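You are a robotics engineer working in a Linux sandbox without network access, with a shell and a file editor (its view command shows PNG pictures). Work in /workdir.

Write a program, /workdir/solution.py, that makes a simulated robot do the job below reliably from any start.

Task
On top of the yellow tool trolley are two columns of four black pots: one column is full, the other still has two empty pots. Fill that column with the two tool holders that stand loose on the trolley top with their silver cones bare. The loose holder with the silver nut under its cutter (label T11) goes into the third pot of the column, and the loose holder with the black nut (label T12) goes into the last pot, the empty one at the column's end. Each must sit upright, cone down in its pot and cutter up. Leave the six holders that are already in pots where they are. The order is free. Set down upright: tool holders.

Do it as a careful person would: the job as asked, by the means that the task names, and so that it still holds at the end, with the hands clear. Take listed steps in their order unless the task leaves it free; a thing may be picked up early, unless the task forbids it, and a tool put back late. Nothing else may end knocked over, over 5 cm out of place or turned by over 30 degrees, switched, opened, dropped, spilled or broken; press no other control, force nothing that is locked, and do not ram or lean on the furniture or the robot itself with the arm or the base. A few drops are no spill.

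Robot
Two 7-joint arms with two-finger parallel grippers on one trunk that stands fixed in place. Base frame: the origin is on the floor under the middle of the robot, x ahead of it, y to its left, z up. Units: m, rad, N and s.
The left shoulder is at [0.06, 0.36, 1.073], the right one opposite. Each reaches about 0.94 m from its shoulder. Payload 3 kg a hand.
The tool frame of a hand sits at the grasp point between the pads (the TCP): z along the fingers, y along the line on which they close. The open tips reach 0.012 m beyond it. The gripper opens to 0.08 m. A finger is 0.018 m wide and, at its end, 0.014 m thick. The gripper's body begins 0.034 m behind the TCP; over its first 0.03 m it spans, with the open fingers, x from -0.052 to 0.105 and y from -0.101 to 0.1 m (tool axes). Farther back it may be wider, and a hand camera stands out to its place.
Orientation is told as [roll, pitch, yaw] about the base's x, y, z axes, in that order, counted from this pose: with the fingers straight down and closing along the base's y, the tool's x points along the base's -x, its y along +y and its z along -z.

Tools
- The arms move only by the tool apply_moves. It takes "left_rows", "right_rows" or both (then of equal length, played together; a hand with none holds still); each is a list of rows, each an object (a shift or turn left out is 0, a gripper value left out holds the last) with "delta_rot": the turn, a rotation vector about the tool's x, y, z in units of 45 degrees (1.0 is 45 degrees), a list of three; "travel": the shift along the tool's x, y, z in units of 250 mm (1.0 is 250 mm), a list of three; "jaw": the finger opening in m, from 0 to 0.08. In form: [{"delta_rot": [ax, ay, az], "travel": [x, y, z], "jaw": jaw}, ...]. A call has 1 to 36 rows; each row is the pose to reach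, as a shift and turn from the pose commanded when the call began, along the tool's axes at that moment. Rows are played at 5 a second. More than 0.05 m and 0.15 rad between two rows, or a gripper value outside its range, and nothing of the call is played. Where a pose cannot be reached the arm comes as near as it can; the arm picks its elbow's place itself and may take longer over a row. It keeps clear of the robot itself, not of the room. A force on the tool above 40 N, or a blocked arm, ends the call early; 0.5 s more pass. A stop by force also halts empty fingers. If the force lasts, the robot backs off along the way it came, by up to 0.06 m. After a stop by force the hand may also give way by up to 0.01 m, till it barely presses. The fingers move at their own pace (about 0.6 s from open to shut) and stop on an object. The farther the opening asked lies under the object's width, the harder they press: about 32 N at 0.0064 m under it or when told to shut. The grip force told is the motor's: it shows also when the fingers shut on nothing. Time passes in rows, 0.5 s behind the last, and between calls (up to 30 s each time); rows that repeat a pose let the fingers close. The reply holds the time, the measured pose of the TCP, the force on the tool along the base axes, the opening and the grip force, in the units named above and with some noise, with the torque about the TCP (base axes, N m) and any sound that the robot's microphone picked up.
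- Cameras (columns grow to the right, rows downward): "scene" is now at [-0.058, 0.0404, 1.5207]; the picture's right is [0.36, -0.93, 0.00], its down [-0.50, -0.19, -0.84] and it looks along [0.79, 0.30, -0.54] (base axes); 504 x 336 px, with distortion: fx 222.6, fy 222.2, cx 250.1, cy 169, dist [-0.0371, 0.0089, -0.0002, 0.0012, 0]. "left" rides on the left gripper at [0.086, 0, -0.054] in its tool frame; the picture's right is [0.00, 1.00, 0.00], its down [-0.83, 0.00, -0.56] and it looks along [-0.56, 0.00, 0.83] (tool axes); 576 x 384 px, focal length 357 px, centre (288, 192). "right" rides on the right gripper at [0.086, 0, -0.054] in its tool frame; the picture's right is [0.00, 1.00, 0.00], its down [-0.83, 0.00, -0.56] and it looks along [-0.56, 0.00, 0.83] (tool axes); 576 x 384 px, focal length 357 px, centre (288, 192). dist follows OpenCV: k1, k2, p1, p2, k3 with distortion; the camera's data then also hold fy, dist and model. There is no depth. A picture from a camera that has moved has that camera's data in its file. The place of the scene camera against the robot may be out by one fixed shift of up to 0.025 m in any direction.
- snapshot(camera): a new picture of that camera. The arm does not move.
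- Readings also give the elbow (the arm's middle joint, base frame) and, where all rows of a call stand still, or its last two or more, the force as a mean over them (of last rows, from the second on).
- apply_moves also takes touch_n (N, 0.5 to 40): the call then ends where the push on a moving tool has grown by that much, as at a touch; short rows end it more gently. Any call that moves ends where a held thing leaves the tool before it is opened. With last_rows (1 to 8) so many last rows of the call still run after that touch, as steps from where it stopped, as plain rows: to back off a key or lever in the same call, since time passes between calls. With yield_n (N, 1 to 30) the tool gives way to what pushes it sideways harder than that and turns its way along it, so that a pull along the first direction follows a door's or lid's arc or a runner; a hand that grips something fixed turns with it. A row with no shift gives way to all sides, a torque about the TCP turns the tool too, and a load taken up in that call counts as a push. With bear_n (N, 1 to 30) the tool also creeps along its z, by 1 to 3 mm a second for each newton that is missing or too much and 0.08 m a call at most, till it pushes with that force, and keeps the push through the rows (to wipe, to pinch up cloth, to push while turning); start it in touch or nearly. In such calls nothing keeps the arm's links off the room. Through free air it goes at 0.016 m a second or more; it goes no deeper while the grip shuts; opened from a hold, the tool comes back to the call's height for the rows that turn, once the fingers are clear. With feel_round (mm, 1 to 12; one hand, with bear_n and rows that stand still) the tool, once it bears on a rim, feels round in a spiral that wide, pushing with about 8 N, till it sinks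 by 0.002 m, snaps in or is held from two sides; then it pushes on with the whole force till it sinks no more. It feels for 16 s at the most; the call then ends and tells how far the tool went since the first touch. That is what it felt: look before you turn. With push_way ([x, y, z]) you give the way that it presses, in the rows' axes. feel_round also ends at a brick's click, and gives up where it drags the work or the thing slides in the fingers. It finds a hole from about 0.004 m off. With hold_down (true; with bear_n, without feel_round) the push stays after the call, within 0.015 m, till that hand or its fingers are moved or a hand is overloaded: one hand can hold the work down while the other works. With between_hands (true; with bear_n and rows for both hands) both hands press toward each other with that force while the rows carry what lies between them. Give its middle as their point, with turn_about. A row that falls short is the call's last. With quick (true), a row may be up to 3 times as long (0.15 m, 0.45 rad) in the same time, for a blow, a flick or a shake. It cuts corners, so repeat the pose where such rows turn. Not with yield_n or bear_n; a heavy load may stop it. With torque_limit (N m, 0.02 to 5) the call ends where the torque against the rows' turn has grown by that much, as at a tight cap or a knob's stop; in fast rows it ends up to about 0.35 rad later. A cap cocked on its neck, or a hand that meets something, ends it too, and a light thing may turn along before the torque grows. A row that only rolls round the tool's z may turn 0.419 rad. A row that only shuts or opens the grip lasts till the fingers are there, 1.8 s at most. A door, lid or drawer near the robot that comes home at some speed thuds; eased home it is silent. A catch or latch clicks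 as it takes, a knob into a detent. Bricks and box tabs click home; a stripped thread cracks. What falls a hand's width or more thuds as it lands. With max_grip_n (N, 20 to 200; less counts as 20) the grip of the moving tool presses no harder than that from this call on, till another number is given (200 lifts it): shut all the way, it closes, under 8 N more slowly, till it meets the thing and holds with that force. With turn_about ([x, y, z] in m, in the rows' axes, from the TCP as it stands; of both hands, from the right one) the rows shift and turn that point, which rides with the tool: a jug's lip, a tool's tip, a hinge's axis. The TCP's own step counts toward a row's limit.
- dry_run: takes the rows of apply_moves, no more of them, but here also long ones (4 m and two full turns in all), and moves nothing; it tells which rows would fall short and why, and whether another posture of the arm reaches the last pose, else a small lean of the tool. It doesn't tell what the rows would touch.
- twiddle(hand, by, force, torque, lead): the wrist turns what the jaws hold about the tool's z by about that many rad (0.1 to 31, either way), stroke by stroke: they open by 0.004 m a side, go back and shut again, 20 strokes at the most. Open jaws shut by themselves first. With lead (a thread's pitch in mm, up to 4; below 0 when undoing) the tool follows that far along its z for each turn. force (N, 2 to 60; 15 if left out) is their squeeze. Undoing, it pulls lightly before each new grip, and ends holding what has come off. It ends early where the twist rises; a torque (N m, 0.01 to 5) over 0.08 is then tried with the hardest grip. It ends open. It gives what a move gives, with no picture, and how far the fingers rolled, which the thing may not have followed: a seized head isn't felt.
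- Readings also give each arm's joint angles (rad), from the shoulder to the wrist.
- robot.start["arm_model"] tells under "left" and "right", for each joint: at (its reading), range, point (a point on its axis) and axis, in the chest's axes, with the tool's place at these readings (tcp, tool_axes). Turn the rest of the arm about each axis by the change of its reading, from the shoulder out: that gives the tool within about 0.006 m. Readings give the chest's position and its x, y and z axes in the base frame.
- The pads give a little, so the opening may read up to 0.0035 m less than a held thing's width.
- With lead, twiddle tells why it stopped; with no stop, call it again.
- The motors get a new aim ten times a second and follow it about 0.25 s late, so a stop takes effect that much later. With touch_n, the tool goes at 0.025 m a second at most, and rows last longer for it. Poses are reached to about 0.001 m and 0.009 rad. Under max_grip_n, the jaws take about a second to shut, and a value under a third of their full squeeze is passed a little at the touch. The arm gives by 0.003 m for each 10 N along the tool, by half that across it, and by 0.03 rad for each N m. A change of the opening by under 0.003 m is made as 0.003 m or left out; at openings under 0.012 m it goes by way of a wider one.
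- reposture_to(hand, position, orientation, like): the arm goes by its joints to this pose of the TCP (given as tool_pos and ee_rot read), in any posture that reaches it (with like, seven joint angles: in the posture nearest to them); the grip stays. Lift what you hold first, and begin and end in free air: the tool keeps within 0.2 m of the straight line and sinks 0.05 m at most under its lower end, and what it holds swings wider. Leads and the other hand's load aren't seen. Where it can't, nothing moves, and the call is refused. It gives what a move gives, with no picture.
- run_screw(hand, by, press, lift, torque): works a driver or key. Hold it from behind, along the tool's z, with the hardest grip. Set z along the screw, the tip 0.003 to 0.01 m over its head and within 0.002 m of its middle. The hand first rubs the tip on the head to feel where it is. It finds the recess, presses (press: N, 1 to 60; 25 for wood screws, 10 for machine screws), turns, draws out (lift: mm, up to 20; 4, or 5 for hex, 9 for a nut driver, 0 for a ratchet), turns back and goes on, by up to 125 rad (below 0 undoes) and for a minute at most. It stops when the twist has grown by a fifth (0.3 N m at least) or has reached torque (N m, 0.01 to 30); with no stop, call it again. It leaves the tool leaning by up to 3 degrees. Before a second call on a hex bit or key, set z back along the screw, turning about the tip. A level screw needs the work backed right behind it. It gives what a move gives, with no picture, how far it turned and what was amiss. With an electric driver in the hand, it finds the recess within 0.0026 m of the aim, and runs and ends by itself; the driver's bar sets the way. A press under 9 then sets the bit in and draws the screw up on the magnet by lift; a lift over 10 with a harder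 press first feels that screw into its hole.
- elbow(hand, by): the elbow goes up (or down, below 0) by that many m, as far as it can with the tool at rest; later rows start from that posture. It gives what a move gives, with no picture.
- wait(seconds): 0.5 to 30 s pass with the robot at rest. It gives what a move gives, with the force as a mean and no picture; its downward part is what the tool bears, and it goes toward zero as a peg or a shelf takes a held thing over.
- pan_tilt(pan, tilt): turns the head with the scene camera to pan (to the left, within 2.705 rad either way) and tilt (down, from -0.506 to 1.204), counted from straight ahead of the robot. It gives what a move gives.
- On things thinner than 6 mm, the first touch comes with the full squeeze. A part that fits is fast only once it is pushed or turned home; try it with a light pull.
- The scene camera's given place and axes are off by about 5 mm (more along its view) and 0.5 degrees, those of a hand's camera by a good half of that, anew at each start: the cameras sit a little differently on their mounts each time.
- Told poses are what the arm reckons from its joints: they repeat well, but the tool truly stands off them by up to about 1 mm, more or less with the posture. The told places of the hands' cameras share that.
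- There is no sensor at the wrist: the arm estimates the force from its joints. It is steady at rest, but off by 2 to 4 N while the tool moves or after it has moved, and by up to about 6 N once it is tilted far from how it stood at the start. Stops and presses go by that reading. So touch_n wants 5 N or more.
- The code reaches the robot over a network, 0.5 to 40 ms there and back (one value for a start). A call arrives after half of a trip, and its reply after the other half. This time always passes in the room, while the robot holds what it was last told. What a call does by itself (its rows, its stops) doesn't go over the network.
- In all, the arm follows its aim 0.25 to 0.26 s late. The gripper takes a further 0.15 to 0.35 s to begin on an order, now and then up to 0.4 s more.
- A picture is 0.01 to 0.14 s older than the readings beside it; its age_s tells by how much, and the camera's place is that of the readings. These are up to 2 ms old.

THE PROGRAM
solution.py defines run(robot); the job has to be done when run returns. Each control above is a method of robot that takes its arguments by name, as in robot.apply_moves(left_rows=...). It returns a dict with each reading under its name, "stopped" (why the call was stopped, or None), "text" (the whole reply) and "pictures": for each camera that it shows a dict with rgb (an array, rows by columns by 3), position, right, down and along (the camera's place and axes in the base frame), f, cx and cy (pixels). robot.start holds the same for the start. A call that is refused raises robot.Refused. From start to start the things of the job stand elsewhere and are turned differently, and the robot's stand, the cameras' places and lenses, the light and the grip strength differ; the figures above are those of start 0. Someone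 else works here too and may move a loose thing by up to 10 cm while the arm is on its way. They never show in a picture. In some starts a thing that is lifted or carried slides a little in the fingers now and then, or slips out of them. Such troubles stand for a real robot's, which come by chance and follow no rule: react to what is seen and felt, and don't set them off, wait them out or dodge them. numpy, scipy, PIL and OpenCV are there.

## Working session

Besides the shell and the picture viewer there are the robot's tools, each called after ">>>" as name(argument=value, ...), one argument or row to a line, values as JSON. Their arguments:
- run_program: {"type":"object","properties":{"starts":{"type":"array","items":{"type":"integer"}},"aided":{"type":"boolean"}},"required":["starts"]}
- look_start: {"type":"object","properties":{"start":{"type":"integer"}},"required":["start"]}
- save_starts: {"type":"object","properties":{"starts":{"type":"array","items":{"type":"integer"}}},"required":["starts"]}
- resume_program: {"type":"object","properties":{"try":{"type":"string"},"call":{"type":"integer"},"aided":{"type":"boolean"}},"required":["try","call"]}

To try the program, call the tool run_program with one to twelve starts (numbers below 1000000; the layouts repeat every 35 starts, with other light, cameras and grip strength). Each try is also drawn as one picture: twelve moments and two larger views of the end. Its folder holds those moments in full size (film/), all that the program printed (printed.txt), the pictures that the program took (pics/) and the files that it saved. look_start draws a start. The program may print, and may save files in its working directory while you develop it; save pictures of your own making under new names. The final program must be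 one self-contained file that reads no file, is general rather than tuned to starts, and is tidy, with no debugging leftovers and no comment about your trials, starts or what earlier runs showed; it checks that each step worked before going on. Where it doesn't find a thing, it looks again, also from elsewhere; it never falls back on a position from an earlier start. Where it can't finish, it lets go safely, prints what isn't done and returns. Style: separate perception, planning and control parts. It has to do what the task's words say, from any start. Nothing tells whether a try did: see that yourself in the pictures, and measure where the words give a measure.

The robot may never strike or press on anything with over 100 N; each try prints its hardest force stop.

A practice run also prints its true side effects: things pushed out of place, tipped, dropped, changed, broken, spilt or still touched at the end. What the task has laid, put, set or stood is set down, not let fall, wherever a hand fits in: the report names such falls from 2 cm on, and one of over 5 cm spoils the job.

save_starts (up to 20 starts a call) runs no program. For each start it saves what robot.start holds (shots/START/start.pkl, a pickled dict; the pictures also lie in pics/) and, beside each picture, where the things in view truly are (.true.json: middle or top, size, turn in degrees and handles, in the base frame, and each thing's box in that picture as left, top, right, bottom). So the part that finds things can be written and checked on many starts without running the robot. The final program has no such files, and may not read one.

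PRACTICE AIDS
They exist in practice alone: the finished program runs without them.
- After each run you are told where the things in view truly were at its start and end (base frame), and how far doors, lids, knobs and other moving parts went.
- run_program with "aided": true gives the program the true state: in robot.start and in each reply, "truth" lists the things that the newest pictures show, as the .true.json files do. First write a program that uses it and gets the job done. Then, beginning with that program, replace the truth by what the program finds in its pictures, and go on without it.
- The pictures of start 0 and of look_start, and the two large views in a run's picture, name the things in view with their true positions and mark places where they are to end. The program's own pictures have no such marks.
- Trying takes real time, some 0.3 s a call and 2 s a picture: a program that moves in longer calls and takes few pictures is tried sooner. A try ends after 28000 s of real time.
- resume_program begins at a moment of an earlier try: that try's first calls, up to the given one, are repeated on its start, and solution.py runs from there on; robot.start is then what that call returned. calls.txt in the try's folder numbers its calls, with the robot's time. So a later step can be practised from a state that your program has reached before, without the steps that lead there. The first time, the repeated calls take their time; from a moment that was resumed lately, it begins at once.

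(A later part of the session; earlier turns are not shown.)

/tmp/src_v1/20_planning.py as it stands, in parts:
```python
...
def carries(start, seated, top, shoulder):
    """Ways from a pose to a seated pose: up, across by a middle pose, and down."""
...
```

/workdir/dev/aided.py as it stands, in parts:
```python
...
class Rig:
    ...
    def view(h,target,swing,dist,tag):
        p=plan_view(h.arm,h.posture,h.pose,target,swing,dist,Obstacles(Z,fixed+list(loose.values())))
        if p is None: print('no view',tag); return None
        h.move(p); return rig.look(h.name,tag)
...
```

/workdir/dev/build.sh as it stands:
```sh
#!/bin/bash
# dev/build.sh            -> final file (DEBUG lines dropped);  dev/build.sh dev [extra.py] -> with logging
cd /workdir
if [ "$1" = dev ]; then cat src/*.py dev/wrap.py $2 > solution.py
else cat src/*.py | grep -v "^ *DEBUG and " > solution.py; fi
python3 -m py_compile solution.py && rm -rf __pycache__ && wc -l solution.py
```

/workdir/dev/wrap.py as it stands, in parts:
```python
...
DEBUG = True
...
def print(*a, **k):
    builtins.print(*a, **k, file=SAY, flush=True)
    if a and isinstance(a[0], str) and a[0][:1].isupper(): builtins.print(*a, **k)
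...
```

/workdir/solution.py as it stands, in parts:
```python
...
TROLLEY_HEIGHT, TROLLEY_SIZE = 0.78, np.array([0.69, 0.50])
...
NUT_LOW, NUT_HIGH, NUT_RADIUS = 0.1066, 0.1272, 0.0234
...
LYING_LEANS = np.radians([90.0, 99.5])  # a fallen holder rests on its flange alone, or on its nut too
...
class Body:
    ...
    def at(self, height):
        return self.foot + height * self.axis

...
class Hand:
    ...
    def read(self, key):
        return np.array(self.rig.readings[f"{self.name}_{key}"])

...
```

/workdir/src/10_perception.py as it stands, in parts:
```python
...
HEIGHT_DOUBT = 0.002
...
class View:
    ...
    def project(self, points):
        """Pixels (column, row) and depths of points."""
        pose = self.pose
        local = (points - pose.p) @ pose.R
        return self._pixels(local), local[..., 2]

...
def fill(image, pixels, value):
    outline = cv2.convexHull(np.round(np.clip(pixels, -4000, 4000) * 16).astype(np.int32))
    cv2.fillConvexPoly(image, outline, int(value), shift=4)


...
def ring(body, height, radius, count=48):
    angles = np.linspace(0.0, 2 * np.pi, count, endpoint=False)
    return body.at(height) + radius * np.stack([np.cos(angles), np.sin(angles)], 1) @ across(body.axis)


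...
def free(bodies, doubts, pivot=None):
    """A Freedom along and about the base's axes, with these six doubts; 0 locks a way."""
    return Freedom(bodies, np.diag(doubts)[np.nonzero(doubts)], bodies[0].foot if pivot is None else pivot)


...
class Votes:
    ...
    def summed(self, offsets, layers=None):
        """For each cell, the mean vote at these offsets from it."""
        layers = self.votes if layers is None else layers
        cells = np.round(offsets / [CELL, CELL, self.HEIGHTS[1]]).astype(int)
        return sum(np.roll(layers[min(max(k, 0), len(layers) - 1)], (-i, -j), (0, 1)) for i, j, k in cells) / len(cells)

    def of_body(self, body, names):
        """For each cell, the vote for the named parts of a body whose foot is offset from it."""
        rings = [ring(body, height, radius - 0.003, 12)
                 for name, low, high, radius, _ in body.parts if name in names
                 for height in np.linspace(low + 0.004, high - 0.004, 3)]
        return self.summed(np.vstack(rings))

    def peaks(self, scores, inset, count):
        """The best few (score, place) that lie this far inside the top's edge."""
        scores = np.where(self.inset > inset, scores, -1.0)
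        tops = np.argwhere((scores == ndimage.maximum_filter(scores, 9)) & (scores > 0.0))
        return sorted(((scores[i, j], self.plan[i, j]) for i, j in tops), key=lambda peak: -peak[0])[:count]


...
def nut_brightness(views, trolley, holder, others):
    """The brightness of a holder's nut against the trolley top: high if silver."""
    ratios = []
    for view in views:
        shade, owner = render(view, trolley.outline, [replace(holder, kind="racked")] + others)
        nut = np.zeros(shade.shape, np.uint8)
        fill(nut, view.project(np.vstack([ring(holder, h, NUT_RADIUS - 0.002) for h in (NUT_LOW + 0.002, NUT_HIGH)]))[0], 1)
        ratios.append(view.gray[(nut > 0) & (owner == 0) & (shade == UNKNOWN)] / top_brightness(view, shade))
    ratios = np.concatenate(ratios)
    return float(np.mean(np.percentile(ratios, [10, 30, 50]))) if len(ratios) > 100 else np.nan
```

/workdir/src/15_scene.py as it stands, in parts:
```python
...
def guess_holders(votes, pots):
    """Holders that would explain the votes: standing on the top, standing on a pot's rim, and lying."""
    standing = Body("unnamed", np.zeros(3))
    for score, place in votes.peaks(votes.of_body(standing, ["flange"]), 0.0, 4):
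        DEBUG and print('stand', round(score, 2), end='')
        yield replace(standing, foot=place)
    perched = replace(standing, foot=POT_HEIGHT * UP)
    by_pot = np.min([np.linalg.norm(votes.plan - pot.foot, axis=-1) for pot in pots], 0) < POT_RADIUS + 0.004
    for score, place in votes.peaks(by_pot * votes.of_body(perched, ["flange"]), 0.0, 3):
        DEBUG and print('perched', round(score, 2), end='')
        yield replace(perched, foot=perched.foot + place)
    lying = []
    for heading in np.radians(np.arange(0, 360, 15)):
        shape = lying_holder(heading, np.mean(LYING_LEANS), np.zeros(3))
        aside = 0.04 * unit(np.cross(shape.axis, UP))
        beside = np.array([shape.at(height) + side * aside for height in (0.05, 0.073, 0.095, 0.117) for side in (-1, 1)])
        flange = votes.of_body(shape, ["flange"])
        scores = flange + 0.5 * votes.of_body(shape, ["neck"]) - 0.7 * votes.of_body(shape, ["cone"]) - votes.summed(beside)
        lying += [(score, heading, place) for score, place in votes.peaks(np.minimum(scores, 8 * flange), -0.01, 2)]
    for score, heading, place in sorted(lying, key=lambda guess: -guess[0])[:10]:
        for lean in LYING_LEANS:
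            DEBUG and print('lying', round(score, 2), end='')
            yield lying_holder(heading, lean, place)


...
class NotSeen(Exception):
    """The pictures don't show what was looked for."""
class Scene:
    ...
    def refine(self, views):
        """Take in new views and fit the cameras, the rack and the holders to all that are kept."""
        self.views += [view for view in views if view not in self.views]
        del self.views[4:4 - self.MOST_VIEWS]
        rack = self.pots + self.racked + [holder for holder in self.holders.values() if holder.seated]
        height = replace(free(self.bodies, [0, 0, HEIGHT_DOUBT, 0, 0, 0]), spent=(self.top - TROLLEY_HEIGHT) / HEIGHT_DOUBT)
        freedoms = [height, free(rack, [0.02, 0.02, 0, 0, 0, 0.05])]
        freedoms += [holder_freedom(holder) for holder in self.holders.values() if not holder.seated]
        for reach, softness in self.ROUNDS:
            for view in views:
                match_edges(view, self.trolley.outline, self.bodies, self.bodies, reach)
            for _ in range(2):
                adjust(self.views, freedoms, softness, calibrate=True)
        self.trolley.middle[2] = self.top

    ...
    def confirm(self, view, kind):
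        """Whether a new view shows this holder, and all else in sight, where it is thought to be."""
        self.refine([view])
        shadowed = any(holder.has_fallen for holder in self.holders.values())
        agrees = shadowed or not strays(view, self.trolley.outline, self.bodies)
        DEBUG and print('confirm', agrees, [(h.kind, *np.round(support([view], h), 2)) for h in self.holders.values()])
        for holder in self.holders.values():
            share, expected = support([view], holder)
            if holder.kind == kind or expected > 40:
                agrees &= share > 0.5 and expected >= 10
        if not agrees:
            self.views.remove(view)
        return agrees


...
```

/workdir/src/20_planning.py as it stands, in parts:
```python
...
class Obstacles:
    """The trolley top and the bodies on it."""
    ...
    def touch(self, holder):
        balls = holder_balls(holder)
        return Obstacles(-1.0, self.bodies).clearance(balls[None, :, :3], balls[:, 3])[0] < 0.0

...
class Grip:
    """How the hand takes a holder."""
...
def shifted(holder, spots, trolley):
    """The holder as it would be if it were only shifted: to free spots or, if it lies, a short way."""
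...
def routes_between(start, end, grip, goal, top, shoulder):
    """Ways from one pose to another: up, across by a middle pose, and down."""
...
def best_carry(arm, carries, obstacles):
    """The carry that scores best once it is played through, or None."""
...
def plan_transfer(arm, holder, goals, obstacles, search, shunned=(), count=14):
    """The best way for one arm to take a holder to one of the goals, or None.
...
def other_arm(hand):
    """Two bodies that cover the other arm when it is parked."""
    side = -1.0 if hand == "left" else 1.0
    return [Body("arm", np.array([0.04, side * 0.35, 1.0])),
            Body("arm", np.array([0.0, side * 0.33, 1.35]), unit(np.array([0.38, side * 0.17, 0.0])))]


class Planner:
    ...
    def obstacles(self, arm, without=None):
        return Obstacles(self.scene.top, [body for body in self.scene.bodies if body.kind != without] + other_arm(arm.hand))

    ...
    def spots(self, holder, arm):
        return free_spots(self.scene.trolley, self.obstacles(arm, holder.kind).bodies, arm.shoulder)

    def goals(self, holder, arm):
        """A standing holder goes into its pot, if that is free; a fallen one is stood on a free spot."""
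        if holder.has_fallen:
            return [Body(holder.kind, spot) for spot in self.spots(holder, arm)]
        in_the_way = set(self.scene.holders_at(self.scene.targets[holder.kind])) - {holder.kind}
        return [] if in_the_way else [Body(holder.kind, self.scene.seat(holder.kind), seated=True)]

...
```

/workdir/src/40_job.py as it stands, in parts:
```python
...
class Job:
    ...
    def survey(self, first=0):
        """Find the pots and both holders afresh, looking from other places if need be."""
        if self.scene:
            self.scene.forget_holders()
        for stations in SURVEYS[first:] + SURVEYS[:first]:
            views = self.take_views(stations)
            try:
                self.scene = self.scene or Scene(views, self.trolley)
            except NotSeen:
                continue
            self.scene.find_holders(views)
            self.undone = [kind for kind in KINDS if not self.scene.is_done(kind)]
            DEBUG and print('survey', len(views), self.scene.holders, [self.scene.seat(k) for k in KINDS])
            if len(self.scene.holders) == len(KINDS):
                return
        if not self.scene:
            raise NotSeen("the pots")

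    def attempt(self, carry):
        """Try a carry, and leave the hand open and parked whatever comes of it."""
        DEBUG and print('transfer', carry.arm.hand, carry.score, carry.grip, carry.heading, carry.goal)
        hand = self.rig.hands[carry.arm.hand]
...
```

```bash
cd /workdir && cat src/20_planning.py
```

```text
# ======================================================================================
# Planning
# ======================================================================================

STAND_OFF = 0.07            # the hand's last look is from this far back along its fingers
LOOKOUT_HEIGHT, LOOKOUT_TILT, PERCH_HEIGHT = 0.215, np.radians(25), 0.34
GOOD_CLEARANCE = 0.025      # more room than this earns a route nothing
LEAST_CLEARANCE = 0.003
GOOD_SCORE = 0.008          # a plan that scores this is taken without further search
POSTURES = np.array([[0.0, 0.2, 0.0, 2.0, 0.0, 0.8, 0.0],
                     [-0.8, 0.6, 1.1, 2.0, -0.6, 0.6, 0.0],
                     [0.8, 0.5, -0.6, 2.0, 0.6, 0.6, 0.0],
                     [-1.4, 1.1, 1.5, 1.5, -0.6, 0.6, -1.0],
                     [1.4, 1.1, -1.0, 1.5, 0.6, 0.6, 1.0],
                     [0.0, 0.9, 0.0, 1.2, 0.0, 0.3, 0.0]])


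@dataclass
class Search:
    """The headings of the hand that a plan tries, and the postures from which it seeks each."""
    headings: np.ndarray
    postures: np.ndarray


QUICK = Search(np.radians(np.arange(-180, 180, 7.5)), POSTURES[:3])
THOROUGH = Search(np.radians(np.arange(-180, 180, 2.5)), POSTURES)


def hand_balls():
    """Balls (x, y, z, radius) in the tool frame that cover the open hand and its camera."""
    balls = [(x, y, z, 0.011) for y in np.linspace(-0.091, 0.091, 11)
             for x in (-0.011, 0.011) for z in (-0.044, -0.088)]
    balls += [(0.0, y, -0.066, 0.022) for y in np.linspace(-0.08, 0.08, 7)]
    for side in (-1, 1):
        balls += [(x, side * 0.051, 0.009, 0.004) for x in (-0.006, 0.006)]
        balls += [(0.0, side * 0.047, 0.002, 0.011), (0.0, side * 0.052, -0.012, 0.012),
                  (0.0, side * 0.056, -0.028, 0.013), (0.0, side * 0.066, -0.125, 0.027)]
    balls += [(-0.041, 0.0, -0.055, 0.017), (-0.041, 0.0, -0.073, 0.017),
              (0.093, 0.0, -0.067, 0.021), (0.07, 0.0, -0.078, 0.008),
              (0.05, 0.0, -0.086, 0.008), (0.0, 0.0, -0.105, 0.036), (0.0, 0.0, -0.15, 0.048)]
    return np.array(balls)


HAND_BALLS = hand_balls()


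def holder_balls(holder):
    """Balls (x, y, z, radius) that cover a holder."""
    sizes = [(0.01, 0.017), (0.03, 0.019), (0.05, 0.022), (0.073, 0.032), (0.117, 0.026), (0.152, 0.016)]
    return np.array([[*holder.at(height), radius] for height, radius in sizes])


class Obstacles:
    """The trolley top and the bodies on it."""

    def __init__(self, top, bodies):
        self.top, self.bodies = top, bodies

    def clearance(self, centres, radii):
        """The least gap from each set of balls, shaped (sets, balls, 3), to any obstacle."""
        gap = centres[..., 2] - self.top
        for body in self.bodies:
            offset = centres - body.foot
            height = offset @ body.axis
            radial = np.sqrt(np.maximum((offset * offset).sum(-1) - height ** 2, 0.0))
            near = radial < 0.12 + max(part[3] for part in body.parts)
            height, radial, least = height[near], radial[near], gap[near]
            for _, low, high, r_low, r_high in body.parts:
                aside = radial - max(r_low, r_high)
                beyond = np.maximum(low - height, height - high)
                outside = np.hypot(np.maximum(aside, 0.0), np.maximum(beyond, 0.0))
                least = np.minimum(least, outside + np.minimum(np.maximum(aside, beyond), 0.0))
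            gap[near] = least
        return (gap - radii).min(-1)

    def touch(self, holder):
        balls = holder_balls(holder)
        return Obstacles(-1.0, self.bodies).clearance(balls[None, :, :3], balls[:, 3])[0] < 0.0

    def tool_clearance(self, places, turns, balls):
        centres = places[:, None] + balls[..., :3] @ turns.transpose(0, 2, 1)
        return self.clearance(centres, balls[..., 3])


class ArmModel:
    """Kinematics of one arm, for many postures at once."""
    TURN_WEIGHT = 0.3       # metres of error that count like one radian

    def __init__(self, start, hand):
        model = start["arm_model"][hand]
        chest = Pose(np.array(start["chest position"]), np.array(start["chest axes"]).T)
        self.hand = hand
        self.rest = np.array(model["at"])
        self.low, self.high = np.array(model["range"]).T + [[0.03], [-0.03]]
        self.low[3] = 0.5                                   # the elbow is straight here
        self.points = np.array(model["point"]) @ chest.R.T + chest.p
        self.axes = unit(np.array(model["axis"]) @ chest.R.T)
        self.cross = np.cross(np.eye(3), self.axes[:, None])
        self.tool = Pose(chest.p + chest.R @ model["tcp"],
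                         Rotation.from_matrix(chest.R @ np.array(model["tool_axes"]).T).as_matrix())
        self.shoulder = self.points[0]
        wrist = self.points[5]
        back = self.axes[4] * np.sign(self.axes[4] @ (self.points[3] - wrist))
        fork = self.axes[5] * (-1.0 if hand == "left" else 1.0)
        knuckle = self.tool.backed(0.207).p
        self.balls = [(4, wrist + along * back + aside * fork, radius) for along, aside, radius in
                      [(0.36, 0.0, 0.065), (0.29, 0.0, 0.06), (0.22, 0.0, 0.06), (0.17, 0.04, 0.053),
                       (0.12, 0.07, 0.04), (0.07, 0.08, 0.043), (0.0, 0.07, 0.058)]]
        self.balls += [(5, wrist, 0.056), (5, (wrist + knuckle) / 2, 0.053), (5, knuckle, 0.05),
                       (5, self.tool.backed(0.245).p, 0.052)]

    def _links(self, q):
        R, t, links = np.eye(3), np.zeros(3), []
        for angle, cross, point in zip((q - self.rest).T, self.cross, self.points):
            angle = angle[:, None, None]
            turned = R @ (np.eye(3) + np.sin(angle) * cross + (1 - np.cos(angle)) * (cross @ cross))
            R, t = turned, t + R @ point - turned @ point
            links.append((R, t))
        return links

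    def _error(self, q, places, turns):
        links = self._links(q)
        R, t = links[-1]
        tcp = R @ self.tool.p + t
        error = np.hstack([places - tcp, self.TURN_WEIGHT * turn_between(R @ self.tool.R, turns)])
        axes = np.stack([R @ axis for (R, _), axis in zip(links, self.axes)], 1)
        pivots = np.stack([R @ point + t for (R, t), point in zip(links, self.points)], 1)
        rates = np.concatenate([np.cross(axes, tcp[:, None] - pivots), self.TURN_WEIGHT * axes], 2)
        return error, rates

    def solve(self, q, places, turns, rounds, centring=0.0):
        """Postures near q that reach the poses, and by how much each falls short."""
        for count in range(rounds):
            error, rates = self._error(q, places, turns)
            error *= np.minimum(1.0, 0.1 / (np.linalg.norm(error, axis=1, keepdims=True) + 1e-9))
            pull = np.maximum(self.low + 0.4 - q, 0.0) - np.maximum(q - self.high + 0.4, 0.0)
            pull *= centring * (count < rounds - 8) * (np.arange(7) != 3)
            jacobian = rates.transpose(0, 2, 1)
            wanted = error[..., None] - jacobian @ pull[..., None]
            step = pull + (rates @ np.linalg.solve(jacobian @ rates + 1e-4 * np.eye(6), wanted))[..., 0]
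            step *= np.minimum(1.0, 0.4 / (np.abs(step).max(1, keepdims=True) + 1e-9))
            q = np.clip(q + step, self.low, self.high)
        return q, np.linalg.norm(self._error(q, places, turns)[0], axis=1)

    def clearance(self, q, obstacles):
        links = self._links(q)
        centres = np.stack([links[i][0] @ centre + links[i][1] for i, centre, _ in self.balls], 1)
        return obstacles.clearance(centres, np.array([radius for _, _, radius in self.balls]))

    def strain(self, q):
        """0 for an easy posture, rising to 1 at a joint's limit or with the elbow dropped."""
        margin = np.minimum(q - self.low, self.high - q).min(1)
        R, t = self._links(q)[2]
        elbow_rise = (R @ self.points[3] + t)[:, 2] - self.shoulder[2]
        return np.clip(np.maximum(1 - margin / 0.3, -elbow_rise / 0.1), 0.0, 1.0)

    def options(self, poses, seeds, obstacles):
        """The ways to stand at the poses: the numbers of the poses, the postures and their merits."""
        places, turns = stacked(poses)
        room = obstacles.tool_clearance(places, turns, HAND_BALLS)
        index = np.repeat(np.flatnonzero(room > LEAST_CLEARANCE), len(seeds))
        if not len(index):
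            return index, np.zeros((0, 7)), np.zeros(0)
        q, short = self.solve(np.resize(seeds, (len(index), 7)), places[index], turns[index], 36, centring=0.3)
        room = np.minimum(room[index], self.clearance(q, obstacles))
        good = (short < 0.001) & (room > LEAST_CLEARANCE)
        return index[good], q[good], merit(room, self.strain(q))[good]

    def follow(self, q, routes, obstacles, loads=None):
        """Play routes of equal length from postures q, as the arm's rows would.

        loads maps the number of a leg to the balls that the hand carries on it.
        Gives the last postures, the least clearances (-1 if out of reach) and the strains.
        """
        room, strain = np.full(len(q), np.inf), np.zeros(len(q))
        for leg in range(len(routes[0]) - 1):
            p0, R0 = stacked([route[leg] for route in routes])
            p1, R1 = stacked([route[leg + 1] for route in routes])
            spin = turn_between(R0, R1)
            sweep = np.linalg.norm(p1 - p0, axis=1) + 0.15 * np.linalg.norm(spin, axis=1)
            for share in np.linspace(0.0, 1.0, int(sweep.max() / 0.025) + 2)[1:]:
                places, turns = p0 + share * (p1 - p0), turn(share * spin) @ R0
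                q, short = self.solve(q, places, turns, 3)
                gaps = [room, np.where(short < 0.002, np.inf, -1.0), self.clearance(q, obstacles),
                        obstacles.tool_clearance(places, turns, HAND_BALLS)]
                if loads and leg in loads:
                    gaps.append(obstacles.tool_clearance(places, turns, loads[leg]))
                room, strain = np.min(gaps, 0), np.maximum(strain, self.strain(q))
        return q, room, strain


def stacked(poses):
    return np.reshape([pose.p for pose in poses], (-1, 3)), np.reshape([pose.R for pose in poses], (-1, 3, 3))


def merit(room, strain):
    return np.minimum(room, GOOD_CLEARANCE) - 0.006 * strain


@dataclass
class Grip:
    """How the hand takes a holder."""
    tilt: float             # between the fingers and the holder's axis, in degrees
    height: float           # of the grasp point above the cone's tip
    drawback: float = 0.0   # in metres of clearance; a shallow grip has more
    width: float = 2 * NUT_RADIUS
    flipped: bool = False   # whether the camera is on the cutter's side
    drags: bool = False     # whether the holder's weight has to stay on the top

    @property
    def by_flange(self):
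        return FLANGE_LOW < self.height < FLANGE_HIGH

    def pose(self, holder, heading):
        R = turn_onto(UP, holder.axis) @ tool_turn(heading, np.radians(self.tilt)) @ turn(np.pi * self.flipped * UP)
        return Pose(holder.at(self.height), R).backed(0.005 * self.by_flange)


def grips_for(holder):
    """A standing holder hangs from its nut; a fallen one is lifted by its flange, where it balances.

    A steep hand must keep its palm above the cutter; a flat one lets the cutter pass.
    """
    by_nut = [Grip(50, 0.118), Grip(57, 0.118, 0.001), Grip(65, 0.118, 0.003)]
    if holder.kind == "T11":
        by_nut += [Grip(43, 0.121, 0.002), Grip(35, 0.125, 0.006), Grip(25, 0.127, 0.008), Grip(10, 0.128, 0.010)]
    if not holder.has_fallen:
        return by_nut
    by_flange = [Grip(tilt, 0.074, 0.0, 2 * FLANGE_RADIUS, flipped)
                 for flipped, tilts in [(True, (63, 75, 90, 105)), (False, (75, 90, 105, 118))] for tilt in tilts]
    by_cone = [Grip(tilt, 0.018, 0.0, 0.031, flipped) for tilt, flipped in [(110, True), (120, False), (130, True), (145, True)]]
    return by_flange + [replace(grip, drawback=grip.drawback + 0.008, drags=True) for grip in by_nut[:5] + by_cone]


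def set_poses(held, goal, headings):
    """Tool poses, one for each turn about its axis, that make a held holder (in the tool frame) the goal."""
    upright = turn_onto(FINGERS_DOWN @ held.axis, UP) @ FINGERS_DOWN
    turns = [turn_onto(UP, goal.axis) @ turn(heading * UP) @ upright for heading in headings]
    return [Pose(goal.foot - R @ held.foot, R) for R in turns]


def free_spots(trolley, bodies, shoulder, count=3):
    """A few places on the top that are clear of its edge and of all bodies, and in easy reach."""
    plan = floor_plan(trolley.middle, 0.42, 0.015).reshape(-1, 3)
    room = Obstacles(-1.0, bodies).clearance(plan[:, None] + 0.06 * UP, 0.0)
    reach = np.linalg.norm((plan - shoulder)[:, :2], axis=1)
    worth = np.minimum(room, 0.11) + np.minimum(trolley.inset(plan), 0.1) - 0.2 * np.abs(reach - 0.65)
    worth[(room < 0.06) | (trolley.inset(plan) < 0.06)] = -np.inf
    spots = []
    while len(spots) < count and np.isfinite(worth.max()):
        spots.append(plan[np.argmax(worth)])
        worth[np.linalg.norm(plan - spots[-1], axis=1) < 0.13] = -np.inf
    return spots


def shifted(holder, spots, trolley):
    """The holder as it would be if it were only shifted: to free spots or, if it lies, a short way."""
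    if not holder.has_fallen:
        return [Body(holder.kind, spot) for spot in spots]
    middle, along = holder.at(FLANGE_HIGH), unit(holder.axis * [1, 1, 0])
    shifts = [(spot - middle) * [1, 1, 0] for spot in spots] + [length * along for length in (-0.18, -0.06, 0.18)]
    shifts += [0.11 * turn(angle * UP) @ along for angle in np.radians(np.arange(0, 360, 45))]
    return [replace(holder, foot=holder.foot + shift) for shift in shifts if trolley.inset(middle + shift) > 0.05]


def raised(pose, height):
    return pose.shifted(max(height - pose.p[2], 0.0) * UP)


def aimed(R, target, distance):
    """The tool pose with this turn whose camera looks at a target from a distance."""
    return Pose(target - distance * R @ CAMERA_MOUNT.R[:, 2] - R @ CAMERA_MOUNT.p, R)


def perch(pose, top, shoulder):
    """A pose from which the arm may swing freely: higher, and nearer to the shoulder."""
    inward = (shoulder - pose.p) * [1, 1, 0]
    return raised(pose, top + PERCH_HEIGHT).shifted(np.clip(np.linalg.norm(inward) - 0.45, 0.0, 0.12) * unit(inward))


def approach(grasp, holder, top, shoulder):
    """The poses on the way to a grasp: perch, lookout (just over everything) and stand-off."""
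    stand_off = grasp.backed(STAND_OFF)
    lookout = raised(stand_off, top + LOOKOUT_HEIGHT)
    if grasp.R[2, 0] < -0.1:                                # the camera would look past the holder
        tilt = np.arccos(-grasp.R[2, 2])
        R = turn(max(tilt - LOOKOUT_TILT, 0.0) * unit(np.cross(grasp.R[:, 2], -UP))) @ grasp.R
        low, high = (aimed(R, holder.at(FLANGE_HIGH), distance) for distance in (0.0, 1.0))
        lookout = low.towards(high, (top + LOOKOUT_HEIGHT - low.p[2]) / (high.p[2] - low.p[2]))
    return [perch(lookout, top, shoulder), lookout, stand_off, grasp]


def routes_between(start, end, grip, goal, top, shoulder):
    """Ways from one pose to another: up, across by a middle pose, and down."""
    least = max(start.p[2], end.p[2]) + (0.015 if grip.drags else 0.04)
    shapes = [] if goal.seated else [(0.0, 0.0), (0.0, 0.06)]
    if not grip.drags:
        shapes += [(0.22, 0.0), (0.24, 0.06), (0.335, 0.0), (0.335, 0.06)]
    routes = []
    for height, pull in shapes:
        lifted, above = (raised(pose, max(top + height, least)) for pose in (start, end))
        middle = lifted.towards(above, 0.5)
        middle = middle.shifted(pull * unit((shoulder - middle.p) * [1, 1, 0]))
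        routes.append([start, lifted, middle, above, end])
    return routes


@dataclass
class Carry:
    """A way to take a holder from a grasp to a goal."""
    score: float
    arm: ArmModel
    posture: np.ndarray     # at the grasp
    grip: Grip
    heading: float
    held: Body              # the holder in the tool frame
    goal: Body
    route: list


def best_carry(arm, carries, obstacles):
    """The carry that scores best once it is played through, or None."""
    if not carries:
        return None
    load = np.array([holder_balls(carry.held) for carry in carries])
    q0 = np.array([carry.posture for carry in carries])
    q1, room, strain = arm.follow(q0, [carry.route for carry in carries], obstacles, {1: load, 2: load})
    for k, carry in enumerate(carries):
        legs = np.linalg.norm(np.diff(stacked(carry.route)[0], axis=0), axis=1)
        effort = (0.03 * legs[0] + 0.004 * legs.sum() + 0.0007 * np.linalg.norm(q1[k] - q0[k])
                  + 0.001 * np.linalg.norm(q0[k] - POSTURES[0]))
        carry.score = min(carry.score, merit(room[k], strain[k])) - carry.grip.drawback - effort
    return max((carries[k] for k in np.flatnonzero(room > LEAST_CLEARANCE)), key=score_of, default=None)


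def score_of(plan):
    return plan.score if plan else -1.0


def plan_transfer(arm, holder, goals, obstacles, search, shunned=(), count=14):
    """The best way for one arm to take a holder to one of the goals, or None.

    Grasps that are turned much like one of the shunned poses are left out.
    """
    found = []
    rolls = (0.8, -1.0, -2.8) if holder.has_fallen else (0.0,)
    seeds = np.vstack([search.postures + roll * np.eye(7)[6] for roll in rolls])
    for grip in grips_for(holder):
        headings = [heading for heading in search.headings
                    if all(pose.angle_to(grip.pose(holder, heading)) > 0.3 for pose in shunned)]
        grasps = [grip.pose(holder, heading) for heading in headings]
        picks, pick_postures, pick_merits = arm.options(grasps, seeds, obstacles)
        if not len(picks):
            continue
        held = holder.moved(grasps[0].inverse())
        ends = [(goal, pose) for goal in goals if goal.has_fallen or not grip.drags
                for pose in set_poses(held, goal, search.headings)]
        places, place_postures, place_merits = arm.options([pose for _, pose in ends], seeds, obstacles)
        if not len(places):
            continue
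        ways_out = [approach(grasps[k], holder, obstacles.top, arm.shoulder)[::-1] for k in picks]
        _, room, strain = arm.follow(pick_postures, ways_out, obstacles)
        pick_merits = np.where(room > LEAST_CLEARANCE, np.minimum(merit(room, strain), pick_merits), -1.0)
        travel = np.linalg.norm(pick_postures[:, None] - place_postures, axis=2)
        promise = np.minimum(pick_merits[:, None], place_merits) - 0.002 * travel
        if grip.drags:
            promise[np.array([[grasps[i].angle_to(ends[j][1]) for j in places] for i in picks]) > 0.15] = -1.0
        for _ in range(count):
            i, j = np.unravel_index(np.argmax(promise), promise.shape)
            if promise[i, j] < -0.5:
                break
            goal, end = ends[places[j]]
            found += [Carry(pick_merits[i], arm, pick_postures[i], grip, headings[picks[i]], held, goal, route)
                      for route in routes_between(grasps[picks[i]], end, grip, goal, obstacles.top, arm.shoulder)]
            promise[i] -= 0.001
            promise[:, j] -= 0.001
            promise[i, j] = -1.0
    return best_carry(arm, found, obstacles)


def replan(carry, posture, pose, obstacles):
    """The best way, much like a planned carry, from where the arm stands to its goal; or None."""
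    ends = [end for end in set_poses(carry.held, carry.goal, THOROUGH.headings) if end.angle_to(carry.route[-1]) < 0.3]
    routes = [route for end in ends for route in routes_between(pose, end, carry.grip, carry.goal, obstacles.top, carry.arm.shoulder)]
    return best_carry(carry.arm, [replace(carry, score=1.0, posture=posture, route=route) for route in routes], obstacles)


def plan_view(arm, posture, pose, target, swing, distance, obstacles):
    """A pose from which the hand camera sees the target as steeply as the arm's reach allows.

    swing turns the view away from the line between shoulder and target.
    """
    outward = np.arctan2(*(target - arm.shoulder)[1::-1])
    poses = []
    for pitch in np.radians([22, 30, 38, 46, 54]):
        for heading in (outward + swing, outward + swing / 2):
            poses.append(aimed(tool_turn(heading, pitch - CAMERA_SLANT), target, distance))
    _, room, strain = arm.follow(np.tile(posture, (len(poses), 1)), [[pose, p] for p in poses], obstacles)
    fit = np.flatnonzero((room > 0.03) & (strain < 0.6))
    return poses[fit[0]] if len(fit) else None


def parking_pose(hand):
    side = 1.0 if hand == "left" else -1.0
    return Pose(np.array([0.38, side * 0.50, 1.22]), tool_turn(0.0, 0.0))


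def other_arm(hand):
    """Two bodies that cover the other arm when it is parked."""
    side = -1.0 if hand == "left" else 1.0
    return [Body("arm", np.array([0.04, side * 0.35, 1.0])),
            Body("arm", np.array([0.0, side * 0.33, 1.35]), unit(np.array([0.38, side * 0.17, 0.0])))]


class Planner:
    """Decides which arm moves which holder next, and how."""

    def __init__(self, scene, arms):
        self.scene, self.arms = scene, arms
        self.failures = []

    def obstacles(self, arm, without=None):
        return Obstacles(self.scene.top, [body for body in self.scene.bodies if body.kind != without] + other_arm(arm.hand))

    def shun(self, carry):
        """Keep clear of a grasp that didn't work."""
        self.failures.append(carry)

    def forgive(self):
        self.failures.clear()

    def next_carry(self, kinds):
        """The next carry, or None. T11 goes first where it can: its pot is hard to get at once T12 is in."""
        for kind in sorted(kinds):
            holder = self.scene.holders[kind]
            for goals_for in (self.goals, self.detours, self.nearer_places):
                if carry := self.best(holder, goals_for):
                    return carry
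        return None

    def best(self, holder, goals_for, searches=(QUICK, THOROUGH)):
        goals = {arm: goals_for(holder, arm) for arm in self.arms}
        carries = []
        for search in searches:
            for arm in self.arms:
                shunned = [carry.route[0] for carry in self.failures
                           if carry.arm is arm and np.linalg.norm(carry.route[0].p - holder.at(carry.grip.height)) < 0.02]
                carries.append(plan_transfer(arm, holder, goals[arm], self.obstacles(arm, holder.kind), search, shunned))
            if max(map(score_of, carries)) > GOOD_SCORE:
                break
        return max(carries, key=score_of)

    def spots(self, holder, arm):
        return free_spots(self.scene.trolley, self.obstacles(arm, holder.kind).bodies, arm.shoulder)

    def goals(self, holder, arm):
        """A standing holder goes into its pot, if that is free; a fallen one is stood on a free spot."""
        if holder.has_fallen:
            return [Body(holder.kind, spot) for spot in self.spots(holder, arm)]
        in_the_way = set(self.scene.holders_at(self.scene.targets[holder.kind])) - {holder.kind}
        return [] if in_the_way else [Body(holder.kind, self.scene.seat(holder.kind), seated=True)]

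    def free_places(self, holder, arm):
        obstacles = self.obstacles(arm, holder.kind)
        return [goal for goal in shifted(holder, self.spots(holder, arm), self.scene.trolley) if not obstacles.touch(goal)]

    def detours(self, holder, arm):
        """Places to which a holder may be shifted, and from which it can go on to its goal."""
        return [goal for goal in self.free_places(holder, arm) if self.best(goal, self.goals, [QUICK])]

    def nearer_places(self, holder, arm):
        """Places to which a fallen holder may be shifted to bring it nearer to the robot."""
        return [goal for goal in self.free_places(holder, arm)
                if holder.has_fallen and np.linalg.norm(goal.foot[:2]) < np.linalg.norm(holder.foot[:2]) - 0.04]
```

```bash
cd /workdir && cat src/30_control.py; cat dev/wrap.py dev/brief.py
```

```text
# ======================================================================================
# Control
# ======================================================================================

OPEN = 0.08
PARKED_POSTURE = np.array([-0.41, -0.66, 0.0, 2.3, 0.0, 1.5, -0.41])


class Trouble(Exception):
    """A step didn't work."""


class Rig:
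    """The robot with its latest readings."""

    def __init__(self, robot):
        self.robot, self.readings = robot, robot.start
        self.hands = {name: Hand(self, name) for name in HANDS}

    def ask(self, control, **arguments):
        try:
            return getattr(self.robot, control)(**arguments)
        except self.robot.Refused as refusal:
            raise Trouble(f"{control} was refused ({refusal})") from refusal

    def act(self, control, **arguments):
        """Run a control that moves the robot. Gives the reason for a stop, if any."""
        self.readings = self.ask(control, **arguments)
        return self.readings["stopped"]

    def picture(self, camera):
        return self.ask("snapshot", camera=camera)["pictures"][camera]

    def look(self, pan, tilt):
        self.act("pan_tilt", pan=pan, tilt=tilt)
        return View(self.picture("scene"), np.zeros(6))


class Hand:
    """One arm with its gripper and camera."""
    MOST_ROWS = 36

    def __init__(self, rig, name):
        self.rig, self.name = rig, name
        self.arm = ArmModel(rig.robot.start, name)
        self.mount = np.zeros(6)

    def read(self, key):
        return np.array(self.rig.readings[f"{self.name}_{key}"])

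    @property
    def pose(self):
        return Pose(self.read("tool_pos"), Rotation.from_euler("xyz", self.read("ee_rot")).as_matrix() @ FINGERS_DOWN)

    @property
    def posture(self):
        return self.read("joint angles")

    @property
    def holds_something(self):
        return self.read("grip_force") > 10.0 and self.read("gripper_width") > 0.004

    def holds(self, width):
        return self.holds_something and abs(self.read("gripper_width") - width) < 0.004

    def is_at(self, pose, within):
        return np.linalg.norm(self.pose.p - pose.p) < within and self.pose.angle_to(pose) < 6 * within

    def look(self):
        return View(self.rig.picture(self.name), self.mount, float(self.read("gripper_width")))

    def rows(self, poses):
        here = self.pose
        return {f"{self.name}_rows": [{"travel": ((pose.p - here.p) @ here.R / 0.25).tolist(),
                                       "delta_rot": (turn_between(here.R, pose.R) @ here.R / (np.pi / 4)).tolist()}
                                      for pose in poses]}

    def can_follow(self, route):
        return "fall short" not in self.rig.ask("dry_run", **self.rows(route))["text"]

    def move(self, *route, step=0.04, **options):
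        """Go straight from pose to pose and settle at the last. Gives the reason for a stop, if any."""
        poses = [self.pose]
        for goal in route:
            last = poses[-1]
            span = max(np.linalg.norm(goal.p - last.p), last.angle_to(goal) / 3)
            poses += [last.towards(goal, share) for share in np.linspace(0.0, 1.0, int(span / step) + 2)[1:]]
        poses.append(poses[-1])
        for first in range(1, len(poses), self.MOST_ROWS):
            stopped = self.rig.act("apply_moves", **self.rows(poses[first:first + self.MOST_ROWS]), **options)
            if stopped:
                return stopped
        return None

    def reach(self, *route, **options):
        """Like move, but the last pose has to be reached."""
        stopped = self.move(*route, **options)
        if stopped or not self.is_at(route[-1], 0.008):
            raise Trouble(f"the {self.name} hand didn't get where it should ({stopped or 'out of reach'})")

    def swing(self, pose, posture):
        """Go through free air to a pose, in about this posture if there is a way to it."""
        orientation = Rotation.from_matrix(pose.R @ FINGERS_DOWN).as_euler("xyz")
        try:
            stopped = self.rig.act("reposture_to", hand=self.name, position=pose.p.tolist(),
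                                   orientation=orientation.tolist(), like=posture.tolist())
        except Trouble:
            stopped = self.move(pose)
        if stopped:
            raise Trouble(f"the {self.name} arm was stopped ({stopped})")

    def set_jaw(self, opening):
        self.rig.act("apply_moves", **{f"{self.name}_rows": [{"jaw": opening}, {}, {}]})

    def set_down(self, pose):
        """Lower what is held to a pose, or till it bears on something. Gives the height left over the pose."""
        for _ in range(3):
            self.move(pose.shifted(-0.005 * UP), step=0.005, touch_n=8.0)
            gap = self.pose.p[2] - pose.p[2]
            DEBUG and print('gap', gap)
            if gap < 0.003 or not self.holds_something:
                break
        return gap

    def park(self, top):
        """Rise over everything and go out of the way."""
        parked = parking_pose(self.name)
        if not self.is_at(parked, 0.02):
            if self.pose.p[2] < top + PERCH_HEIGHT - 0.01:
                self.move(raised(self.pose, top + 0.26), perch(self.pose, top, self.arm.shoulder))
            self.swing(parked, PARKED_POSTURE)


# ---- development wrapper ----
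import builtins, pickle, time, traceback
DEBUG = True
np.set_printoptions(linewidth=220, suppress=True, precision=4, legacy='1.25')
SAY = open('say.txt', 'w')
def print(*a, **k):
    builtins.print(*a, **k, file=SAY, flush=True)
    if a and isinstance(a[0], str) and a[0][:1].isupper(): builtins.print(*a, **k)
class Spy:
    def __init__(self, robot):
        self.robot, self.start, self.Refused, self.log, self.last, self.n = robot, robot.start, robot.Refused, [], robot.start, 0
    def __getattr__(self, name):
        def call(**k):
            self.n += 1
            try: r = getattr(self.robot, name)(**k)
            except self.robot.Refused as e:
                print('#%d' % self.n, name, 'refused', e); raise
            if name == 'snapshot':
                cam = k['camera']; fr = traceback.extract_stack(limit=7)
                tag = [f.name for f in fr if f.name not in ('call', 'picture', 'look', 'ask')][-1]
                self.log.append(dict(tag='%s #%d' % (tag, self.n), cam=cam, pic=r['pictures'][cam], truth=r.get('truth'), readings={a: b for a, b in self.last.items() if a not in ('pictures', 'arm_model')}))
                print('#%d' % self.n, 'snap', cam, tag, [(t['centre'], t['size'][2], t['tilt']) for t in r.get('truth') or [] if 'centre' in t and t['size'][2] in (0.158, 0.167)])
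            elif name == 'dry_run': print('#%d' % self.n, 'dry', r['text'])
            elif 'time_s' in r:
                self.last = r; h = k.get('hand') or ('left' if 'left_rows' in k else 'right'); g = lambda n: r[h + '_' + n]
                print('#%d' % self.n, r['time_s'], name, h, {a: b for a, b in k.items() if a in ('touch_n', 'yield_n', 'max_grip_n')} or '', g('tool_pos'), g('ee_rot'), 'F', g('ft_force'), 'M', g('moment'), 'w', g('gripper_width'), g('grip_force'), 'q', g('joint angles'), r['stopped'] or '', r.get('sound') or '')
            return r
        return call
plain_run = run
def run(robot):
    spy = Spy(robot)
    try:
        if 'prelude' in globals(): prelude(spy)
        plain_run(spy)
    except Exception:
        print('Crash', traceback.format_exc()); raise
    finally:
        pickle.dump(spy.log, open('log.pkl', 'wb'))
import sys,re
for d in sys.argv[1:]:
    print('==',d)
    last=None
    for l in open(d+'/say.txt'):
        l=l.rstrip()
        m=re.match(r'#(\d+) snap (\w+) (\w+) (.*)',l)
        if m:
            loose=[(tuple(c),t) for c,s,t in eval(m[4]) if t>3 or c[2]<0.86 or c[2]>0.89]
            if loose and (loose!=last or m[3]!='take_views'): print('  #'+m[1],m[2][0],m[3],loose); last=loose
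        elif l.startswith('survey'): print(re.sub(r"array|Body|kind='T1.', |foot=|axis=|seated=|[()]",'',l.split('}')[0]))
        elif l.startswith('transfer'): print(re.sub(r'(\.\d{3})\d+',r'\1',re.sub(r"array|Body|Grip|foot=|axis=|seated=|[()]",'',l)))
        elif l.startswith(('Look','Stop','confirm','drop','gap','Done','Not','Crash')) or 'stopped' in l and 'as much' not in l or 'refused' in l or 'fall short' in l: print(re.sub(r' q \[.*?\]','',l)[:250])
```

```bash
cd /workdir && python3 - <<'EOF'
import re
def sub(path, old, new):
    s=open(path).read()
    assert s.count(old)==1, (path, old, s.count(old))
    open(path,'w').write(s.replace(old,new))

sub('src/40_job.py', '''        if not self.scene:
            raise NotSeen("the pots")

    def attempt''', '''        if not self.scene:
            raise NotSeen("the pots")
        if not set(self.undone) & set(self.scene.holders):
            raise NotSeen(" and ".join(self.undone))

    def attempt''')
sub('src/15_scene.py', '''            if holder.kind == kind or expected > 40:
''', '''            if holder.kind == kind or (expected > 40 and not holder.seated and not holder.has_fallen):
''')
sub('src/15_scene.py', '''    for score, place in votes.peaks(votes.of_body(standing, ["flange"]), 0.0, 4):
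        DEBUG and print('stand', round(score, 2), end='')
''', '''    for _, place in votes.peaks(votes.of_body(standing, ["flange"]), 0.0, 4):
''')
sub('src/15_scene.py', '''    for score, place in votes.peaks(by_pot * votes.of_body(perched, ["flange"]), 0.0, 3):
        DEBUG and print('perched', round(score, 2), end='')
''', '''    for _, place in votes.peaks(by_pot * votes.of_body(perched, ["flange"]), 0.0, 3):
''')
sub('src/15_scene.py', '''        beside = np.array([shape.at(height) + side * aside for height in (0.05, 0.073, 0.095, 0.117) for side in (-1, 1)])
        flange = votes.of_body(shape, ["flange"])
        scores = flange + 0.5 * votes.of_body(shape, ["neck"]) - 0.7 * votes.of_body(shape, ["cone"]) - votes.summed(beside)
''', '''        beside = [shape.at(height) + side * aside for height in (0.05, 0.073, 0.095, 0.117) for side in (-1, 1)]
        flange, neck, cone = (votes.of_body(shape, [name]) for name in ("flange", "neck", "cone"))
        scores = flange + 0.5 * neck - 0.7 * cone - votes.summed(np.array(beside))
''')
sub('src/15_scene.py', '''    for score, heading, place in sorted(lying, key=lambda guess: -guess[0])[:10]:
        for lean in LYING_LEANS:
            DEBUG and print('lying', round(score, 2), end='')
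''', '''    for _, heading, place in sorted(lying, key=lambda guess: -guess[0])[:10]:
        for lean in LYING_LEANS:
''')
sub('src/15_scene.py', '''        height = replace(free(self.bodies, [0, 0, HEIGHT_DOUBT, 0, 0, 0]), spent=(self.top - TROLLEY_HEIGHT) / HEIGHT_DOUBT)
''', '''        height = free(self.bodies, [0, 0, HEIGHT_DOUBT, 0, 0, 0])
        height.spent = (self.top - TROLLEY_HEIGHT) / HEIGHT_DOUBT
''')
sub('src/10_perception.py', '''        fill(nut, view.project(np.vstack([ring(holder, h, NUT_RADIUS - 0.002) for h in (NUT_LOW + 0.002, NUT_HIGH)]))[0], 1)
''', '''        rims = [ring(holder, height, NUT_RADIUS - 0.002) for height in (NUT_LOW + 0.002, NUT_HIGH)]
        fill(nut, view.project(np.vstack(rims))[0], 1)
''')
sub('src/20_planning.py', '''    by_cone = [Grip(tilt, 0.018, 0.0, 0.031, flipped) for tilt, flipped in [(110, True), (120, False), (130, True), (145, True)]]
''', '''    by_cone = [Grip(tilt, 0.018, 0.0, 0.031, flipped)
               for tilt, flipped in [(110, True), (120, False), (130, True), (145, True)]]
''')
sub('src/20_planning.py', '''    routes = [route for end in ends for route in routes_between(pose, end, carry.grip, carry.goal, obstacles.top, carry.arm.shoulder)]
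    return best_carry(carry.arm, [replace(carry, score=1.0, posture=posture, route=route) for route in routes], obstacles)
''', '''    carries = [replace(carry, score=1.0, posture=posture, route=route) for end in ends
               for route in routes_between(pose, end, carry.grip, carry.goal, obstacles.top, carry.arm.shoulder)]
    return best_carry(carry.arm, carries, obstacles)
''')
sub('src/20_planning.py', '''        return Obstacles(self.scene.top, [body for body in self.scene.bodies if body.kind != without] + other_arm(arm.hand))
''', '''        bodies = [body for body in self.scene.bodies if body.kind != without]
        return Obstacles(self.scene.top, bodies + other_arm(arm.hand))
''')
sub('src/20_planning.py', '''                shunned = [carry.route[0] for carry in self.failures
                           if carry.arm is arm and np.linalg.norm(carry.route[0].p - holder.at(carry.grip.height)) < 0.02]
                carries.append(plan_transfer(arm, holder, goals[arm], self.obstacles(arm, holder.kind), search, shunned))
''', '''                obstacles = self.obstacles(arm, holder.kind)
                carries.append(plan_transfer(arm, holder, goals[arm], obstacles, search, self.shunned(holder, arm)))
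''')
sub('src/20_planning.py', '''    def forgive(self):
''', '''    def shunned(self, holder, arm):
        return [carry.route[0] for carry in self.failures
                if carry.arm is arm and np.linalg.norm(carry.route[0].p - holder.at(carry.grip.height)) < 0.02]

    def forgive(self):
''')
sub('src/20_planning.py', '''        return [goal for goal in shifted(holder, self.spots(holder, arm), self.scene.trolley) if not obstacles.touch(goal)]
''', '''        goals = shifted(holder, self.spots(holder, arm), self.scene.trolley)
        return [goal for goal in goals if not obstacles.touch(goal)]
''')
EOF
dev/build.sh && awk 'length>120{print FILENAME": "FNR": "length}' solution.py; grep -n DEBUG solution.py; python3 -m pyflakes solution.py 2>&1 | head; python3 - <<'EOF'
import ast,re
src=open('/workdir/solution.py').read()
t=ast.parse(src)
names=[]
for n in ast.walk(t):
    if isinstance(n,(ast.FunctionDef,ast.ClassDef)): names.append(n.name)
for n in t.body:
    if isinstance(n,ast.Assign):
        for x in ast.walk(n.targets[0]):
            if isinstance(x,ast.Name): names.append(x.id)
for nm in names:
    if len(re.findall(r'\b'+nm+r'\b',src))<2: print('unused',nm)
EOF
```

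```text
1543 solution.py
python3.13: No module named pyflakes
unused run
```

```bash
cd /workdir && dev/build.sh dev && cp -r src /tmp/src_v3
```

```text
1590 solution.py
```

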